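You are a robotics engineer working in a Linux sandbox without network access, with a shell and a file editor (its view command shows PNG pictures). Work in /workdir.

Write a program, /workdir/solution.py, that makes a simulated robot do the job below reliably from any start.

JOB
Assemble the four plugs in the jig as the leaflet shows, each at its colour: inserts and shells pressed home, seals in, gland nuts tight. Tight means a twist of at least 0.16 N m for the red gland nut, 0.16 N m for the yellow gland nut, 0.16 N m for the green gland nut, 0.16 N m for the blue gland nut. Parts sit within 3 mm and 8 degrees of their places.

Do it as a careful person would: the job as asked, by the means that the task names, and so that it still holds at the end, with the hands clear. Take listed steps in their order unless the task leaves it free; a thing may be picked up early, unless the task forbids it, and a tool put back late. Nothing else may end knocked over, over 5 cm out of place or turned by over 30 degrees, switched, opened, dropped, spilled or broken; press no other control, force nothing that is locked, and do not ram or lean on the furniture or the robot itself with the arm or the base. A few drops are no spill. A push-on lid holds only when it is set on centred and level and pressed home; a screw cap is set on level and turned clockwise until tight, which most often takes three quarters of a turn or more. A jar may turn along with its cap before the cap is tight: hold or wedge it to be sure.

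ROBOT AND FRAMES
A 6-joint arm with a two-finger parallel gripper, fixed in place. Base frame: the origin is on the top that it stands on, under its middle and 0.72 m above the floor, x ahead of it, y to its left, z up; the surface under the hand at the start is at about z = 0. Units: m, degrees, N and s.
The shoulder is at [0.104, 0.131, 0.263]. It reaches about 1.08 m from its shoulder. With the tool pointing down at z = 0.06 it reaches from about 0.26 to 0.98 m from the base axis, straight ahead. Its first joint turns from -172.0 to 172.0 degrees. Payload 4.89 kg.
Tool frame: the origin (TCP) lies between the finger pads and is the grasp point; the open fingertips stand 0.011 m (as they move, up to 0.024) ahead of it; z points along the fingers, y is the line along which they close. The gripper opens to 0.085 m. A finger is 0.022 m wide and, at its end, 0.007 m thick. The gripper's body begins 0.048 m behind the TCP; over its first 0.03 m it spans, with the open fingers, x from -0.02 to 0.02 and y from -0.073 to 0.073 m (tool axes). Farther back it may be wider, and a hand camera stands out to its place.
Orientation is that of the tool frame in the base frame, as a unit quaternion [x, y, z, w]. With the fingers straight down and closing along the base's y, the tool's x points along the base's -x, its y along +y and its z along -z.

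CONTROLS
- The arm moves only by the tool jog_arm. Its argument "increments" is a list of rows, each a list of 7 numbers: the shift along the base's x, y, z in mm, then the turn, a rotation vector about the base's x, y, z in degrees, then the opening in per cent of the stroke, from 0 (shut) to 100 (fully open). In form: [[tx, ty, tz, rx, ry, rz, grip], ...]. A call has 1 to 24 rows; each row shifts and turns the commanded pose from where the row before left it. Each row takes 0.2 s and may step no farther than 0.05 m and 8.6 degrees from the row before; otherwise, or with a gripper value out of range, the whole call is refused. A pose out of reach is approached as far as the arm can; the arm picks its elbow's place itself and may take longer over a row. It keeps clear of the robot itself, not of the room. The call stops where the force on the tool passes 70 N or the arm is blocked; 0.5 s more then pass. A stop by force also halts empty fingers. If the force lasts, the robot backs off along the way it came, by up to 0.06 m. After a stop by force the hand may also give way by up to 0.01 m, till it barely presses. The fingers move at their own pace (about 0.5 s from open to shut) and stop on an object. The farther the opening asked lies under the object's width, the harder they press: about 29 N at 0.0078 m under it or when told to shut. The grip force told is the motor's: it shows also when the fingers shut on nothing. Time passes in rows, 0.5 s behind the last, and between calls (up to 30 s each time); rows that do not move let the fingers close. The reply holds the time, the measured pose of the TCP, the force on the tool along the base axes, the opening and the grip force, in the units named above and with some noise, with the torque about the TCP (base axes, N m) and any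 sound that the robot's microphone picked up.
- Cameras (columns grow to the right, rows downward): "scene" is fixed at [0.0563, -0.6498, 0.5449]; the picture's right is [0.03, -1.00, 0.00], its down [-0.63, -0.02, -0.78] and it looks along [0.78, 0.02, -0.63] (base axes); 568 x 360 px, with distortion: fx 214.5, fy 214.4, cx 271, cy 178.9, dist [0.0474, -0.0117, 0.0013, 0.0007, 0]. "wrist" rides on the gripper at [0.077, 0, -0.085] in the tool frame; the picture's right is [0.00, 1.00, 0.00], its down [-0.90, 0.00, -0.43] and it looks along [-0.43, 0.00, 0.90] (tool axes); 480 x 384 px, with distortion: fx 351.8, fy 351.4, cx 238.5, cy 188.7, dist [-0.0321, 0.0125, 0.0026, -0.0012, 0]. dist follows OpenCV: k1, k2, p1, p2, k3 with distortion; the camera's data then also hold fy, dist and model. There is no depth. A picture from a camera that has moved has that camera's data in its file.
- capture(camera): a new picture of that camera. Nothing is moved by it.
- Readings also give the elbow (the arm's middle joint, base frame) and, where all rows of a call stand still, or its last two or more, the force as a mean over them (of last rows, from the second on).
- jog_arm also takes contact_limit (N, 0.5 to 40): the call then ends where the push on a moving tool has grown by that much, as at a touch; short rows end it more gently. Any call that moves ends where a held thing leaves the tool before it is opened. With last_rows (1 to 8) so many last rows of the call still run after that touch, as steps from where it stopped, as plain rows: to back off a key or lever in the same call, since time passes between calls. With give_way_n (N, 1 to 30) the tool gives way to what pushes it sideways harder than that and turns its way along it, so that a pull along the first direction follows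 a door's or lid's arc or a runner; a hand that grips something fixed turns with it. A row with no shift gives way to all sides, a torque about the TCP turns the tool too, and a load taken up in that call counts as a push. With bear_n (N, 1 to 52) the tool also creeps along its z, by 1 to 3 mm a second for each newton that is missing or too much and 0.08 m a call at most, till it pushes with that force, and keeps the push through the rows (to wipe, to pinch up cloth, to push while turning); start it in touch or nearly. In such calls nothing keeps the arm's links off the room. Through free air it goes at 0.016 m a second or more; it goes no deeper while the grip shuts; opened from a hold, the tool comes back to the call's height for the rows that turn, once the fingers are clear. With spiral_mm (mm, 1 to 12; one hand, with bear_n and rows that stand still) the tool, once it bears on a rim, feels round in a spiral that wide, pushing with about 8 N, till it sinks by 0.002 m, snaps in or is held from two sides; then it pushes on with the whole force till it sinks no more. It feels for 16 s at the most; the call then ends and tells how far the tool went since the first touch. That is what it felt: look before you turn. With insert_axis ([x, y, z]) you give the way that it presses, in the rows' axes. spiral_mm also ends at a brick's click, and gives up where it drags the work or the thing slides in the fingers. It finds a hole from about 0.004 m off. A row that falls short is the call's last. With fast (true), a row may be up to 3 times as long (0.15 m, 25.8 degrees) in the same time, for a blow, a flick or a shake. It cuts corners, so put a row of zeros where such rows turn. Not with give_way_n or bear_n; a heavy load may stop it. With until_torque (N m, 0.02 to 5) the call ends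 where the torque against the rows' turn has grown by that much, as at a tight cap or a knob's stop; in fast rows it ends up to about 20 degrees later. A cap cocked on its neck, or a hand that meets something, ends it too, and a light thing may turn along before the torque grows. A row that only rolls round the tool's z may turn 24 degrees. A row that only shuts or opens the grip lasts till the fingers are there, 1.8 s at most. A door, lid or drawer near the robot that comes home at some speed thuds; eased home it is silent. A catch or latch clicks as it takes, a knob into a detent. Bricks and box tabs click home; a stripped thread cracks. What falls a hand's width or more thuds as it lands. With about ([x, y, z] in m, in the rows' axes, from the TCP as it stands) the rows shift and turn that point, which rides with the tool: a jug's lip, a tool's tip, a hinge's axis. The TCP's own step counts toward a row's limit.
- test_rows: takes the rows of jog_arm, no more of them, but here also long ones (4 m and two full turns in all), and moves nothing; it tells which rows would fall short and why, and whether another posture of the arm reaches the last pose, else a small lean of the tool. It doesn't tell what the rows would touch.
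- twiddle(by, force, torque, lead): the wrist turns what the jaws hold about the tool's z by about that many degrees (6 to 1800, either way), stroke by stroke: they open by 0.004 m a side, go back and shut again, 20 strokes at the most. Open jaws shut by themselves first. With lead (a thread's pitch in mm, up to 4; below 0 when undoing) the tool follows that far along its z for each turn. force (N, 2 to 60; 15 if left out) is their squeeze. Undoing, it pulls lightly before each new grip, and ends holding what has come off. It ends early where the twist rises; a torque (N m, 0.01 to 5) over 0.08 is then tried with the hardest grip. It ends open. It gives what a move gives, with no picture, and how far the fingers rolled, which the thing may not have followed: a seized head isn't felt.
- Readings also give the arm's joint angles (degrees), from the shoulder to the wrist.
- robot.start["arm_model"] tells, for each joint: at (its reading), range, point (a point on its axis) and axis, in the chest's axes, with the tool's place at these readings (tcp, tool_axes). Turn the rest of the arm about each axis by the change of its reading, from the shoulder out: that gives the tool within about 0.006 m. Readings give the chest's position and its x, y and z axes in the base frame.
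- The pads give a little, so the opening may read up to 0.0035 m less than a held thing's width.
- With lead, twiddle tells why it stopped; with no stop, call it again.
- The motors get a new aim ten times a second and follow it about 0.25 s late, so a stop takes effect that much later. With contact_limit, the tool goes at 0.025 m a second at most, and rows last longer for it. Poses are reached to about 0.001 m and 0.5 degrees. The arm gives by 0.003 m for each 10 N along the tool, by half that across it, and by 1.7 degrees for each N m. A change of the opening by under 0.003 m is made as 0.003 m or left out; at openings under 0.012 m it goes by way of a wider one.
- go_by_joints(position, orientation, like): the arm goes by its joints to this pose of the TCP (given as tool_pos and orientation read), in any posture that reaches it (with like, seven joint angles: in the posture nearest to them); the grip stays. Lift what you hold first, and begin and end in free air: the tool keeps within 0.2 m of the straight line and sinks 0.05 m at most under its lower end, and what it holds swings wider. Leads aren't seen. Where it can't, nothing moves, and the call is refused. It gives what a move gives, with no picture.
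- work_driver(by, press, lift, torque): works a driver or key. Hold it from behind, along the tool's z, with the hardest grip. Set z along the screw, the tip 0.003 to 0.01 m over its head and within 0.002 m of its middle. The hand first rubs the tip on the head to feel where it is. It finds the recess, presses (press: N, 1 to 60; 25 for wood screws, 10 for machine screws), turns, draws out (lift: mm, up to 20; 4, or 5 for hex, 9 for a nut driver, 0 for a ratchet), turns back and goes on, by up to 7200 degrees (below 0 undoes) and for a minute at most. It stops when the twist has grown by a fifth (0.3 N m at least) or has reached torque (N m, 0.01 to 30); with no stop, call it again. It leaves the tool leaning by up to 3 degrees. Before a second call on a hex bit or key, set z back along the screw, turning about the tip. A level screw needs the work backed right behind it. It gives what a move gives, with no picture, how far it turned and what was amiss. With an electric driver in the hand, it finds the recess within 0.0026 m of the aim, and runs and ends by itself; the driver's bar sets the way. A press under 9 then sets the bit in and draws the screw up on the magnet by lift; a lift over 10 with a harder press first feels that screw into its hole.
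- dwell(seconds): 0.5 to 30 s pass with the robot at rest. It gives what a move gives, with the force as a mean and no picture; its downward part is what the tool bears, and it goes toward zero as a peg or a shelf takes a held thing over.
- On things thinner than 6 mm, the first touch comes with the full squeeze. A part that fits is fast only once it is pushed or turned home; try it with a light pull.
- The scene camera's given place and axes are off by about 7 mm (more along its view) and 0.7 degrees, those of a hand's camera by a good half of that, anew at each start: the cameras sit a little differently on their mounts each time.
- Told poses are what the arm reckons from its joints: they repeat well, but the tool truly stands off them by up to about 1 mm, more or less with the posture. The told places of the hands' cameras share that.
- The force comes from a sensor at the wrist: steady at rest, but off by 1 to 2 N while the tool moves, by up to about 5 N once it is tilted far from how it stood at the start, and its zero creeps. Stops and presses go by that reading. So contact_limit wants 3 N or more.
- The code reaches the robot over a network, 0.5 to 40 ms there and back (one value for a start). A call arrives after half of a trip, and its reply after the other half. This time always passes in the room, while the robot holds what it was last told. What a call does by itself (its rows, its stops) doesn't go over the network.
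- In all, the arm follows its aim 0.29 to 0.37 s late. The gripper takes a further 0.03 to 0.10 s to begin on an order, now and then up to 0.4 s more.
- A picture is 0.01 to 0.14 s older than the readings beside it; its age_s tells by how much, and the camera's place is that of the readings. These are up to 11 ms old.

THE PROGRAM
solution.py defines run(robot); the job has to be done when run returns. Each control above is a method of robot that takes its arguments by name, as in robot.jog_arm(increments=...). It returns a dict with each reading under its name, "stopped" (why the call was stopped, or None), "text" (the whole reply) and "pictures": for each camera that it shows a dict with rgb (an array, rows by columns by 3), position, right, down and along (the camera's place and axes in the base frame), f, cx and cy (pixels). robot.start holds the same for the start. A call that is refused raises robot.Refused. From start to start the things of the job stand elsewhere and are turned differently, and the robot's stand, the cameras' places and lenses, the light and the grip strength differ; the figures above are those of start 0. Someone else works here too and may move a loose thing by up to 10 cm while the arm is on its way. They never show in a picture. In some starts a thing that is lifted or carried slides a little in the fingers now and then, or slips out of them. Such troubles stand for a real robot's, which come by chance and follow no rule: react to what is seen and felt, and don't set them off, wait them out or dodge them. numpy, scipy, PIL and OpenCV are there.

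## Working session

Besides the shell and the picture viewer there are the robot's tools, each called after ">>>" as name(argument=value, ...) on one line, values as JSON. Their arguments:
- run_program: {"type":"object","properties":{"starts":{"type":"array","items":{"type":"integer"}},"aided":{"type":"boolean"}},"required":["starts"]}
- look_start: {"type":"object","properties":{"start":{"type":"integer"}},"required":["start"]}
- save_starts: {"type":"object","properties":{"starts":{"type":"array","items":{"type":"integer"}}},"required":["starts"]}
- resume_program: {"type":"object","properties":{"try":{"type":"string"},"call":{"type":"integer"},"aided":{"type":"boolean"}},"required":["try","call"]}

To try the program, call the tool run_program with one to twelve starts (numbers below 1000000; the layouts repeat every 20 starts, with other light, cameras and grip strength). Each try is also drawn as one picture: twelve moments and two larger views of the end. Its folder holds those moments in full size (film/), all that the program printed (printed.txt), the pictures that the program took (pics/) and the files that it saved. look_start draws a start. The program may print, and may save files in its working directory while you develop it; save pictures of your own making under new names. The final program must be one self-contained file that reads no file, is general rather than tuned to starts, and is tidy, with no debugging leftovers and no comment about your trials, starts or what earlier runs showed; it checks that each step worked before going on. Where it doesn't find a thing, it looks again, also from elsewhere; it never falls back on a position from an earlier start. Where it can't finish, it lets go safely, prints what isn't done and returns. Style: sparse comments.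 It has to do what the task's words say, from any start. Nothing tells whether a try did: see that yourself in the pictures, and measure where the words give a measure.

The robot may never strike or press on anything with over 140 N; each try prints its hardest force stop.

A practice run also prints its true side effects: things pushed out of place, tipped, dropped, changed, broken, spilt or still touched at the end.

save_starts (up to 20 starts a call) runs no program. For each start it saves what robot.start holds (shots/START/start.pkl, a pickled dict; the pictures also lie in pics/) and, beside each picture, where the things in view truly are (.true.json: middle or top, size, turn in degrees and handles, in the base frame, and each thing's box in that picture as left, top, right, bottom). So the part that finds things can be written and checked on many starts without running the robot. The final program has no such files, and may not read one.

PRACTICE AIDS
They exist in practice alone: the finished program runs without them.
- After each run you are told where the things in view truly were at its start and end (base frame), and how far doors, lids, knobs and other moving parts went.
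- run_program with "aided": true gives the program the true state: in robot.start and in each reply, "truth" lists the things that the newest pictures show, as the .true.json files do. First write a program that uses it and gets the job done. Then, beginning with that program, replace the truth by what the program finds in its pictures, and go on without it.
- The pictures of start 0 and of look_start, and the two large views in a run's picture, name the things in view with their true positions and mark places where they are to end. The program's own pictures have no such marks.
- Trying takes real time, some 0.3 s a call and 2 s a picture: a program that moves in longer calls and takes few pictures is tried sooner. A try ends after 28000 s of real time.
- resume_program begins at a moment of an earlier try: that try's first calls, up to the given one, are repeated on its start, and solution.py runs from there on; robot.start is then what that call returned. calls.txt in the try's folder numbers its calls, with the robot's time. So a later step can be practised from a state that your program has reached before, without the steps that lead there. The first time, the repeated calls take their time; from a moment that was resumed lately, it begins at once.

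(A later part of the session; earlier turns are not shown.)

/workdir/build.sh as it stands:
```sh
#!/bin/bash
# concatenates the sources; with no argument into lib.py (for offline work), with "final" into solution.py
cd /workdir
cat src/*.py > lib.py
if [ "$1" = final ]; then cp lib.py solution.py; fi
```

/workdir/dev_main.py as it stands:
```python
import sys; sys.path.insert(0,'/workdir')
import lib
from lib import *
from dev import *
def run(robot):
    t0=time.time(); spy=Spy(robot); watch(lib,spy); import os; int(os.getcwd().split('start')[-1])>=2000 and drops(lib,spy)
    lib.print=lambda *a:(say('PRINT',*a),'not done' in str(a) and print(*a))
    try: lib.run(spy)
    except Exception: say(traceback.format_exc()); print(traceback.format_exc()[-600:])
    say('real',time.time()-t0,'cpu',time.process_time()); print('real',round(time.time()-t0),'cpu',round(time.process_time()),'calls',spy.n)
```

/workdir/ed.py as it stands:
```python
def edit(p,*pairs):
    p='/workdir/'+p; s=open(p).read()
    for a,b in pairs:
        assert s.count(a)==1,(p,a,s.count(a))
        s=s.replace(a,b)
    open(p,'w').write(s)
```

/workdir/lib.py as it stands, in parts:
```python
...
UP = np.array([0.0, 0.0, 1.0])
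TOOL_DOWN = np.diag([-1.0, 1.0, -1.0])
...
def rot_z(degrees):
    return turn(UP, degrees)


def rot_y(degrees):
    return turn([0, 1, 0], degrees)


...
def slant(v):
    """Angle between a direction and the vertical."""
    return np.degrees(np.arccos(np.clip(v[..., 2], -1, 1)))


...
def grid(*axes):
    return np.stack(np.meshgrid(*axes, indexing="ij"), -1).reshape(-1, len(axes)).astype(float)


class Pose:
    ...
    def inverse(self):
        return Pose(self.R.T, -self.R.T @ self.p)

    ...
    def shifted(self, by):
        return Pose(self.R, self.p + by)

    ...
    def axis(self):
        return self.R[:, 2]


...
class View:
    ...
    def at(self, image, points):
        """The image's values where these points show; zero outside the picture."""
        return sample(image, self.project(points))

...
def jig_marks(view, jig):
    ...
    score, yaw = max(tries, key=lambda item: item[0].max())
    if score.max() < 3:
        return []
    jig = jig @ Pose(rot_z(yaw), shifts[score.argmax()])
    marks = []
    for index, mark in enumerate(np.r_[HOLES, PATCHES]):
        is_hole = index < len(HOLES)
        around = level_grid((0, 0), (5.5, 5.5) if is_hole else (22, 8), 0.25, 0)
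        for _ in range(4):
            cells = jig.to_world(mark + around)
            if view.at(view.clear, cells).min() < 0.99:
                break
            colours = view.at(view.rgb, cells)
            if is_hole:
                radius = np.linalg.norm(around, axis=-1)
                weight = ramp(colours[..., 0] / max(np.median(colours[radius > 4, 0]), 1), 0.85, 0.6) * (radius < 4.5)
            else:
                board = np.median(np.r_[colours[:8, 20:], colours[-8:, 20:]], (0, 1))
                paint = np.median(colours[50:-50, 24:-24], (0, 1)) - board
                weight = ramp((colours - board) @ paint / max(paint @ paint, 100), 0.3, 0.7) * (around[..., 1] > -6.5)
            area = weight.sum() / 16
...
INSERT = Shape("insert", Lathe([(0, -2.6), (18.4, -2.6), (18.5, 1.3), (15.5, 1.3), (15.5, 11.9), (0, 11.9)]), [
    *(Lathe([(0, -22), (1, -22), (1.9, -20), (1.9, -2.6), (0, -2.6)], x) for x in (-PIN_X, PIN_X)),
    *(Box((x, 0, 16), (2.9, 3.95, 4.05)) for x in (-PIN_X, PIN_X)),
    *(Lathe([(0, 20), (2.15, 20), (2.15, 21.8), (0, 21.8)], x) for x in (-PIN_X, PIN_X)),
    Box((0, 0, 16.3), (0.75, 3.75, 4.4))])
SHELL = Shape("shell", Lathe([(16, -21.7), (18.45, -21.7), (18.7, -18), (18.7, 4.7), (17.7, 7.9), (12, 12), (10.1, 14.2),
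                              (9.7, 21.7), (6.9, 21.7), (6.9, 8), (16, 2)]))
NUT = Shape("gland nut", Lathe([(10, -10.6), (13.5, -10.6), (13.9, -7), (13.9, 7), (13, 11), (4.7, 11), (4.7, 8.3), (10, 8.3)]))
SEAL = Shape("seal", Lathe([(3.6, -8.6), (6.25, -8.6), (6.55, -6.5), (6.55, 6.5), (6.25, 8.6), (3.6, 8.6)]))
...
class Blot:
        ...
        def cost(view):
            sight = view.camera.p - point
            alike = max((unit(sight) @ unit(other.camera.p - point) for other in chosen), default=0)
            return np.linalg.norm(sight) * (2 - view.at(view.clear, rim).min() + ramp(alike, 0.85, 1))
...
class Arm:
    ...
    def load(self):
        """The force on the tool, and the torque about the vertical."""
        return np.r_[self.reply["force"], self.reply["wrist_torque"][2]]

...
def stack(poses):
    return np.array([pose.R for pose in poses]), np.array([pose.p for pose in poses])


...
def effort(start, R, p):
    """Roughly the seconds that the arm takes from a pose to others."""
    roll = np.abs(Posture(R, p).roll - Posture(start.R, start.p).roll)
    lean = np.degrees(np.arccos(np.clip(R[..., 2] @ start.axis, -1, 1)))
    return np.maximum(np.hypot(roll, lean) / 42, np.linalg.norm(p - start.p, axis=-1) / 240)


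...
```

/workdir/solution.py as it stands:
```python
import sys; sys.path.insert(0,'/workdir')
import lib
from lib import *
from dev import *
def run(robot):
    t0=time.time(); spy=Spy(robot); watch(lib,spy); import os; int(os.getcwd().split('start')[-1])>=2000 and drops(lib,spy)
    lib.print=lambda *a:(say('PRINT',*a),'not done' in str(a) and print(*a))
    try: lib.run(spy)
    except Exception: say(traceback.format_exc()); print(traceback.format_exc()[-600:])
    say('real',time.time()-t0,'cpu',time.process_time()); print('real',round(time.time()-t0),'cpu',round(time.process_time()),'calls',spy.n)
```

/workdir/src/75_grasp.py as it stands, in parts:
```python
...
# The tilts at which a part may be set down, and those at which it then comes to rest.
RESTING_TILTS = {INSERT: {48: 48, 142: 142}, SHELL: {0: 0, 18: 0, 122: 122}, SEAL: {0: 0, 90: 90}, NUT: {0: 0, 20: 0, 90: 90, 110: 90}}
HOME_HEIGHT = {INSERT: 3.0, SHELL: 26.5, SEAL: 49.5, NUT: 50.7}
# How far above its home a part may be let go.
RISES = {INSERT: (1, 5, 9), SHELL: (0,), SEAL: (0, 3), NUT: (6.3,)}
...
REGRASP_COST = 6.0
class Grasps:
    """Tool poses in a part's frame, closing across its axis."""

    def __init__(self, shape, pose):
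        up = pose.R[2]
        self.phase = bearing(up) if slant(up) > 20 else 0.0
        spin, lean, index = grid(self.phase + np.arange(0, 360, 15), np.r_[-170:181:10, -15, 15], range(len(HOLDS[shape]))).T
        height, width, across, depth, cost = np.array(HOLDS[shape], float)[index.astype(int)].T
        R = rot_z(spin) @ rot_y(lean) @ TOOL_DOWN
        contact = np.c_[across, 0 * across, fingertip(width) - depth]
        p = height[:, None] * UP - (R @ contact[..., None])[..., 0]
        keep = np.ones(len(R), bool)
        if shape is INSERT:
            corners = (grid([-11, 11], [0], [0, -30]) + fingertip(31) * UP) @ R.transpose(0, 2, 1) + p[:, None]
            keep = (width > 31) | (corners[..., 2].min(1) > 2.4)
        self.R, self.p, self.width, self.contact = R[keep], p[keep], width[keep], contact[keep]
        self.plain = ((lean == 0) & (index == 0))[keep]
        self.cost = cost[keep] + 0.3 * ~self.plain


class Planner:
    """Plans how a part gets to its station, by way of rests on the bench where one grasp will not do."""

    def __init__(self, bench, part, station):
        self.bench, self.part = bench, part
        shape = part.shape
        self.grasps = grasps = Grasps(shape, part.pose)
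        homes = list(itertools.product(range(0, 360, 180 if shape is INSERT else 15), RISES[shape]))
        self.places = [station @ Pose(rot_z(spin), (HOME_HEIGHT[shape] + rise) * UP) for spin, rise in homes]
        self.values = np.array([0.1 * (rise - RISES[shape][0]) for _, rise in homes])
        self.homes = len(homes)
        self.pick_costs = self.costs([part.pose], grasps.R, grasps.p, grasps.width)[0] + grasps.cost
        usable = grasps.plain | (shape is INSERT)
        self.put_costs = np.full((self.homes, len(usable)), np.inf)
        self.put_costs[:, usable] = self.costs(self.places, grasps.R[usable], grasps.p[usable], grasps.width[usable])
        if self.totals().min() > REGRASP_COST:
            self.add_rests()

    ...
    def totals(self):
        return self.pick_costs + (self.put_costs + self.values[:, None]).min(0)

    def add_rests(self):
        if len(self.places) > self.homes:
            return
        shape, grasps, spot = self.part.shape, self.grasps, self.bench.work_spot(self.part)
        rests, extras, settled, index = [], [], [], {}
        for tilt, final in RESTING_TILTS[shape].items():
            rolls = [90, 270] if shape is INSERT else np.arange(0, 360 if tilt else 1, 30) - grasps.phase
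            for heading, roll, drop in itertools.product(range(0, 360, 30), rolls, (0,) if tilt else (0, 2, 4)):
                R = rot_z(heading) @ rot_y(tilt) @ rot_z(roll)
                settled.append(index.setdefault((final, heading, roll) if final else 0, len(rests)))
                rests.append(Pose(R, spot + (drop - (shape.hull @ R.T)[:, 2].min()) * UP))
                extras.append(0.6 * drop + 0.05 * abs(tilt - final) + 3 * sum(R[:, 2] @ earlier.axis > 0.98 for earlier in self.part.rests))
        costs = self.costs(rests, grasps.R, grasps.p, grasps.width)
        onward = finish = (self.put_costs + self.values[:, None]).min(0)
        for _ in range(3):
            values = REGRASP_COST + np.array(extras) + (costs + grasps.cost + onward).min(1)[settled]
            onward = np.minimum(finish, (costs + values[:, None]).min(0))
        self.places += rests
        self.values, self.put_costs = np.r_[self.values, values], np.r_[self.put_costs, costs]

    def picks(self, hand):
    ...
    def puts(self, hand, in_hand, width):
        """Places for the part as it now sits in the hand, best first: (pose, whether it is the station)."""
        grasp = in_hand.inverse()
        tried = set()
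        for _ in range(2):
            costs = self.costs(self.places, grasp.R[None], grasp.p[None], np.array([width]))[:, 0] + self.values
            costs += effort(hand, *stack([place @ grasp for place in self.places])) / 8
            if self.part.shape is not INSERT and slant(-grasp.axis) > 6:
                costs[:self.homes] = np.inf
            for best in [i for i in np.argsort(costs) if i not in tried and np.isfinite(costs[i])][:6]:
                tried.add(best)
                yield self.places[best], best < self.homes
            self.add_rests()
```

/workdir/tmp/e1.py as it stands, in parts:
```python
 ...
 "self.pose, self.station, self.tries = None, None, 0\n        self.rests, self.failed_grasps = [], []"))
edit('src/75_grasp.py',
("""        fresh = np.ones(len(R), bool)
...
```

View /workdir/tmp/m.png

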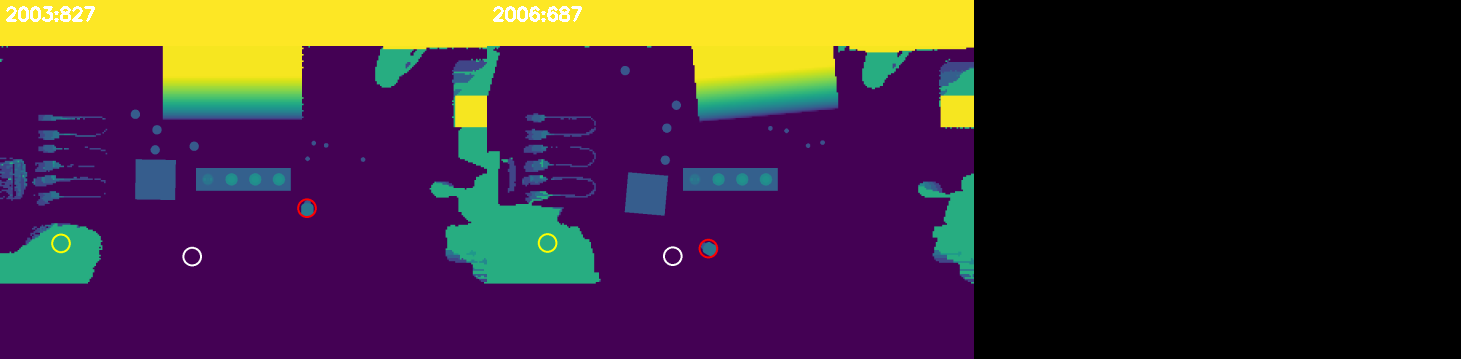

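```bash
cd /workdir && cp -r src tmp/src_ctx12 && python - <<'E'
from ed import edit
edit('src/75_grasp.py',
('''RESTING_TILTS = {INSERT: {48: 48, 142: 142}, SHELL: {0: 0, 18: 0, 122: 122}, SEAL: {0: 0, 90: 90}, NUT: {0: 0, 20: 0, 90: 90, 110: 90}}
''','''RESTING_TILTS = {INSERT: {48: 48, 142: 142}, SHELL: {0: 0, 16: 0, 28: 0, 122: 122}, SEAL: {0: 0, 90: 90},
                 NUT: {0: 0, 15: 0, 28: 0, 90: 90, 100: 90, 110: 90}}
# The least spin about its axis, in the planner's steps, after which a part looks the same.
SYMMETRY = {INSERT: 180, SHELL: 15, SEAL: 15, NUT: 15}
'''),
('''    """Tool poses in a part's frame, closing across its axis."""
''','''    """Tool poses in a part's frame, closing across its axis. Those of one kind differ only by the part's symmetry."""
'''),
('''grid(self.phase + np.arange(0, 360, 15), np.r_''','''grid(np.arange(0, 360, 15), np.r_'''),
('''        R = rot_z(spin) @ rot_y(lean) @ TOOL_DOWN
        contact''','''        R = rot_z(self.phase + spin) @ rot_y(lean) @ TOOL_DOWN
        contact'''),
('''        self.cost = cost[keep] + 0.3 * ~self.plain
''','''        self.cost = cost[keep] + 0.3 * ~self.plain
        self.kind = np.unique(np.c_[spin % SYMMETRY[shape], lean, index][keep], axis=0, return_inverse=True)[1].ravel()

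    def least_of_kind(self, costs):
        least = np.full(len(costs), np.inf)
        np.minimum.at(least, self.kind, costs)
        return least[self.kind]
'''),
('''        homes = list(itertools.product(range(0, 360, 180 if shape is INSERT else 15), RISES[shape]))
        self.places = [station @ Pose(rot_z(spin), (HOME_HEIGHT[shape] + rise) * UP) for spin, rise in homes]
        self.values = np.array([0.1 * (rise - RISES[shape][0]) for _, rise in homes])
        self.homes = len(homes)
        self.pick_costs = self.costs([part.pose], grasps.R, grasps.p, grasps.width)[0] + grasps.cost
        usable = grasps.plain | (shape is INSERT)
        self.put_costs = np.full((self.homes, len(usable)), np.inf)
        self.put_costs[:, usable] = self.costs(self.places, grasps.R[usable], grasps.p[usable], grasps.width[usable])
        if self.totals().min() > REGRASP_COST:
''','''        self.places = [station.shifted((HOME_HEIGHT[shape] + rise) * UP) for rise in RISES[shape]]
        self.values = 0.1 * np.subtract(RISES[shape], RISES[shape][0])
        self.homes = len(self.places)
        self.pick_costs = self.costs([part.pose], grasps.R, grasps.p, grasps.width)[0] + grasps.cost
        usable, finish = grasps.plain | (shape is INSERT), np.full(len(grasps.R), np.inf)
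        finish[usable] = (self.costs(self.places, grasps.R[usable], grasps.p[usable], grasps.width[usable]) + self.values[:, None]).min(0)
        self.onward = grasps.least_of_kind(finish)
        if self.totals().min() > REGRASP_COST:
'''),
('''        return self.pick_costs + (self.put_costs + self.values[:, None]).min(0)
''','''        return self.pick_costs + self.onward
'''),
('''            rolls = [90, 270] if shape is INSERT else np.arange(0, 360 if tilt else 1, 30) - grasps.phase
            for heading, roll, drop in itertools.product(range(0, 360, 30), rolls, (0,) if tilt else (0, 2, 4)):
                R = rot_z(heading) @ rot_y(tilt) @ rot_z(roll)
                settled.append(index.setdefault((final, heading, roll) if final else 0, len(rests)))
''','''            for heading, drop in grid(range(0, 360, 20), [0]) if tilt else grid([0], [0, 2, 4]):
                R = rot_z(heading) @ rot_y(tilt) @ rot_z(90 if shape is INSERT else -grasps.phase)
                settled.append(index.setdefault((final, heading) if final else 0, len(rests)))
'''),
('''        onward = finish = (self.put_costs + self.values[:, None]).min(0)
        for _ in range(3):
            values = REGRASP_COST + np.array(extras) + (costs + grasps.cost + onward).min(1)[settled]
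            onward = np.minimum(finish, (costs + values[:, None]).min(0))
        self.places += rests
        self.values, self.put_costs = np.r_[self.values, values], np.r_[self.put_costs, costs]
''','''        for _ in range(4):
            values = REGRASP_COST + np.array(extras) + (costs + grasps.cost + self.onward).min(1)[settled]
            self.onward = np.minimum(self.onward, grasps.least_of_kind((costs + values[:, None]).min(0)))
        self.places, self.values = self.places + rests, np.r_[self.values, values]
'''),
('''        grasp = in_hand.inverse()
        tried = set()
        for _ in range(2):
            costs = self.costs(self.places, grasp.R[None], grasp.p[None], np.array([width]))[:, 0] + self.values
            costs += effort(hand, *stack([place @ grasp for place in self.places])) / 8
            if self.part.shape is not INSERT and slant(-grasp.axis) > 6:
                costs[:self.homes] = np.inf
            for best in [i for i in np.argsort(costs) if i not in tried and np.isfinite(costs[i])][:6]:
                tried.add(best)
                yield self.places[best], best < self.homes
            self.add_rests()
''','''        grasp, tried = in_hand.inverse(), set()
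        spins = rot_z(np.arange(0, 360, SYMMETRY[self.part.shape]))
        for _ in range(2):
            places = [Pose(place.R @ spin, place.p) for place in self.places for spin in spins]
            is_home = np.arange(len(places)) < self.homes * len(spins)
            costs = self.costs(places, grasp.R[None], grasp.p[None], np.array([width]))[:, 0] + self.values.repeat(len(spins))
            costs += effort(hand, *stack([place @ grasp for place in places])) / 8
            if self.part.shape is not INSERT and slant(-grasp.axis) > 6:
                costs[is_home] = np.inf
            for best in [i for i in np.argsort(costs) if i not in tried and np.isfinite(costs[i])][:6]:
                tried.add(best)
                yield places[best], is_home[best]
            self.add_rests()
'''))
E
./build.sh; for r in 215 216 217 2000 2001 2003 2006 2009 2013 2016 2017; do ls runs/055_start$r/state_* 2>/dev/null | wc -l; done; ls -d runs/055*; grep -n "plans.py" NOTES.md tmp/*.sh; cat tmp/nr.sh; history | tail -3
```

```text
8
7
5
65
16
18
38
55
0
61
10
runs/055_start2000
runs/055_start2001
runs/055_start2003
runs/055_start2005
runs/055_start2006
runs/055_start2009
runs/055_start2016
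runs/055_start2017
runs/055_start211
runs/055_start215
runs/055_start216
runs/055_start217
#!/bin/bash
# the located line before each "no room"
for d in /workdir/runs/$1_*; do awk -v s=${d##*_} '/^== located/{l=$0} /^== dumped/{n=$3} /^PRINT Trouble: there was no room/{sub(/== located /,"",l); sub(/err \[.*\] /,"",l); print s,n,l}' $d/log.txt; done
```

```bash
cd /workdir && cat > tmp/cases.py <<'E'
from off import *
seen=set(); out=[]
for f in sorted(glob.glob('runs/055_start*/state_*.pkl'),key=lambda f:(f.split('/')[1],int(f.split('_')[-1][:-4]))):
    d=pickle.load(open(f,'rb')); p=d['parts'][d['part']][0]
    if not p: continue
    key=(f.split('/')[1],d['part'],round(float(slant(p[0][:,2]))/30),tuple((p[1][:2]/120).round()))
    if key not in seen: seen.add(key); out.append(f.split('start')[1].replace('/state_',':')[:-4])
print(*out)
E
C=$(python tmp/cases.py); echo $C | wc -w; (timeout 560 python tmp/plans.py 0 $C > tmp/o0.txt 2>&1 & timeout 560 python tmp/plans.py 1 $C > tmp/o1.txt 2>&1; wait); cat tmp/o0.txt tmp/o1.txt | sort
```

```text
110
start2000/state_1004 yellow shell 121 [31->28 tool 62] HOME 3s
start2000/state_1131 red shell 120 [40->28 tool 52] HOME 3s
start2000/state_1372 yellow shell 120 [50->28 tool 42] HOME 3s
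start2000/state_1615 red shell 122 [42->28 tool 52] HOME 3s
start2000/state_335 red shell 122 [52->28 tool 42] HOME 3s
start2000/state_405 red shell 120 [50->28 tool 42] HOME 3s
start2000/state_499 yellow shell 123 [53->28 tool 42] HOME 3s
start2000/state_546 yellow shell 122 [52->28 tool 42] HOME 3s
start2000/state_706 red shell 121 [41->28 tool 52] HOME 3s
start2000/state_753 red shell 117 [47->28 tool 42] HOME 3s
start2000/state_845 red shell 123 [33->28 tool 62] HOME 3s
start2000/state_863 yellow shell 123 [33->28 tool 62] HOME 3s
start2000/state_887 yellow shell 123 [53->28 tool 42] HOME 3s
start2000/state_933 yellow shell 120 [40->28 tool 52] HOME 3s
start2000/state_956 yellow shell 120 [40->28 tool 52] HOME 3s
start2001/state_1006 yellow gland nut 178 [28->110 tool 40] [40->15 tool 35] HOME 14s
start2001/state_1066 green gland nut 91 push(-45,lean 0) [21->28 tool 42] HOME 14s
start2001/state_1245 yellow gland nut 179 [39->110 tool 30] [40->15 tool 35] HOME 13s
start2001/state_1300 green gland nut 91 [21->28 tool 42] HOME 7s
start2001/state_1346 green gland nut 90 [40->15 tool 35] HOME 7s
start2001/state_139 red insert 141 [51->48 tool 42] HOME 3s
start2001/state_162 red insert 48 HOME 1s
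start2001/state_292 green insert 52 push(0,lean 0) HOME 4s
start2001/state_801 seal 86 [56->0 tool 30] HOME 2s
start2003/state_265 red shell 122 [52->28 tool 42] HOME 3s
start2003/state_311 red shell 123 [53->28 tool 42] HOME 3s
start2003/state_480 red shell 123 [33->28 tool 62] HOME 3s
start2003/state_549 red shell 123 [33->28 tool 62] HOME 3s
start2003/state_574 red shell 123 [43->28 tool 52] HOME 3s
start2003/state_599 red shell 123 [43->28 tool 52] HOME 3s
start2003/state_842 red shell 122 [2->122 tool 2] [52->28 tool 42] HOME 5s
start2005/state_1087 yellow shell 122 [52->28 tool 42] HOME 3s
start2005/state_1110 yellow shell 122 [32->28 tool 62] HOME 3s
start2005/state_1782 red gland nut 90 roll(-105,lean 25) [25->28 tool 42] HOME 14s
start2005/state_224 blue insert 107 roll(-60,lean 0) [27->142 tool 33] [52->48 tool 42] HOME 8s
start2005/state_295 blue insert 142 [52->48 tool 42] HOME 3s
start2005/state_319 blue insert 47 HOME 1s
start2005/state_474 yellow shell 122 [52->28 tool 42] HOME 3s
start2005/state_520 yellow shell 123 [53->28 tool 42] HOME 3s
start2005/state_723 yellow shell 122 [35->28 tool 62] HOME 3s
start2005/state_818 yellow shell 119 [39->28 tool 52] HOME 3s
start2005/state_866 yellow shell 122 [52->28 tool 42] HOME 3s
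start2005/state_947 yellow shell 122 [52->28 tool 42] HOME 3s
start2005/state_993 yellow shell 122 [32->28 tool 62] HOME 3s
start2006/state_1001 green gland nut 178 [28->110 tool 40] [40->15 tool 35] HOME 14s
start2006/state_1059 blue gland nut 179 [31->110 tool 40] [40->15 tool 35] HOME 14s
start2006/state_1074 yellow gland nut 179 [39->100 tool 40] [40->15 tool 35] HOME 14s
start2006/state_1175 yellow gland nut 178 [38->100 tool 40] [40->15 tool 35] HOME 14s
start2006/state_1189 green gland nut 178 [38->100 tool 40] [40->15 tool 35] HOME 14s
start2006/state_1245 yellow gland nut 178 [38->100 tool 40] [40->15 tool 35] HOME 13s
start2006/state_1303 blue gland nut 178 [28->110 tool 40] [40->15 tool 35] HOME 14s
start2006/state_285 red shell 123 [53->28 tool 42] HOME 3s
start2006/state_331 red shell 122 [52->28 tool 42] HOME 3s
start2006/state_502 red shell 122 [42->28 tool 52] HOME 3s
start2006/state_667 red shell 120 [10->122 tool 8] [42->28 tool 52] HOME 6s
start2006/state_940 yellow gland nut 179 [21->110 tool 50] [40->15 tool 35] HOME 13s
start2009/state_1109 yellow shell 120 [30->28 tool 62] HOME 3s
start2009/state_1134 blue shell 122 [32->28 tool 62] HOME 3s
start2009/state_1158 blue shell 122 [52->28 tool 42] HOME 3s
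start2009/state_1292 red shell 122 [32->28 tool 62] HOME 3s
start2009/state_1386 yellow shell 122 [43->28 tool 62] HOME 3s
start2009/state_1429 yellow shell 123 [3->122 tool 2] [52->28 tool 42] HOME 6s
start2009/state_147 green insert 48 HOME 1s
start2009/state_1470 blue shell 122 [52->28 tool 42] HOME 3s
start2009/state_1490 blue shell 123 [53->28 tool 42] HOME 3s
start2009/state_202 blue insert 141 [51->48 tool 42] HOME 3s
start2009/state_225 blue insert 48 HOME 1s
start2009/state_335 red shell 119 [49->28 tool 42] HOME 3s
start2009/state_358 red shell 123 [53->28 tool 42] HOME 3s
start2009/state_381 red shell 123 [43->28 tool 52] HOME 3s
start2009/state_475 yellow shell 119 push(-75,lean 25) [39->28 tool 52] HOME 6s
start2009/state_598 blue shell 123 [33->28 tool 62] HOME 3s
start2009/state_646 blue shell 123 [43->28 tool 52] HOME 3s
start2009/state_813 red shell 120 [40->28 tool 52] HOME 3s
start2009/state_919 yellow shell 121 [41->28 tool 52] HOME 3s
start2009/state_965 yellow shell 122 [52->28 tool 42] HOME 3s
start2016/state_1025 green shell 123 [53->28 tool 42] HOME 3s
start2016/state_1071 green shell 122 [52->28 tool 42] HOME 3s
start2016/state_1117 green shell 121 [41->28 tool 52] HOME 3s
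start2016/state_1218 blue shell 111 [41->28 tool 42] HOME 3s
start2016/state_1264 blue shell 123 [43->28 tool 52] HOME 3s
start2016/state_1339 blue shell 122 [52->28 tool 42] HOME 3s
start2016/state_1386 blue shell 121 [51->28 tool 42] HOME 3s
start2016/state_1676 blue shell 122 [32->28 tool 62] HOME 3s
start2016/state_1700 blue shell 122 [42->28 tool 52] HOME 3s
start2016/state_1747 blue shell 123 [43->28 tool 52] HOME 3s
start2016/state_207 green insert 143 [53->48 tool 42] HOME 3s
start2016/state_2315 yellow gland nut 178 [38->100 tool 40] [40->15 tool 35] HOME 14s
start2016/state_2329 yellow gland nut 178 [38->110 tool 30] [40->15 tool 35] HOME 14s
start2016/state_233 green insert 48 HOME 1s
start2016/state_469 green shell 120 [50->28 tool 42] HOME 3s
start2016/state_515 green shell 123 [53->28 tool 42] HOME 3s
start2016/state_696 green shell 123 [43->28 tool 52] HOME 3s
start2016/state_776 green shell 123 [43->28 tool 52] HOME 3s
start2016/state_799 green shell 123 [43->28 tool 52] HOME 3s
start2016/state_863 blue shell 123 [53->28 tool 42] HOME 3s
start2016/state_953 blue shell 122 [52->28 tool 42] HOME 3s
start2017/state_1194 red gland nut 179 [21->110 tool 50] [40->15 tool 35] HOME 14s
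start2017/state_303 red insert 141 [41->48 tool 52] HOME 3s
start2017/state_326 red insert 48 HOME 1s
start2017/state_923 red gland nut 178 [39->100 tool 40] [40->15 tool 35] HOME 14s
start211/state_109 red insert 48 HOME 1s
start215/state_1013 green gland nut 178 [38->100 tool 40] [40->15 tool 35] HOME 14s
start215/state_1041 green gland nut 179 [39->110 tool 30] [40->15 tool 35] HOME 13s
start215/state_1056 green gland nut 179 [29->110 tool 40] [40->15 tool 35] HOME 14s
start215/state_204 blue insert 142 [52->48 tool 42] HOME 3s
start215/state_228 blue insert 48 HOME 1s
start216/state_919 blue gland nut 91 roll(165,lean 45) roll(165,lean 45) [41->15 tool 35] HOME 21s
start217/state_522 yellow shell 0 push(15,lean 25) STUCK 6s
start217/state_814 red shell 0 STUCK 3s
```

```bash
cd /workdir && ./build.sh && cp dev_main.py solution.py
```

```text
(no output)
```

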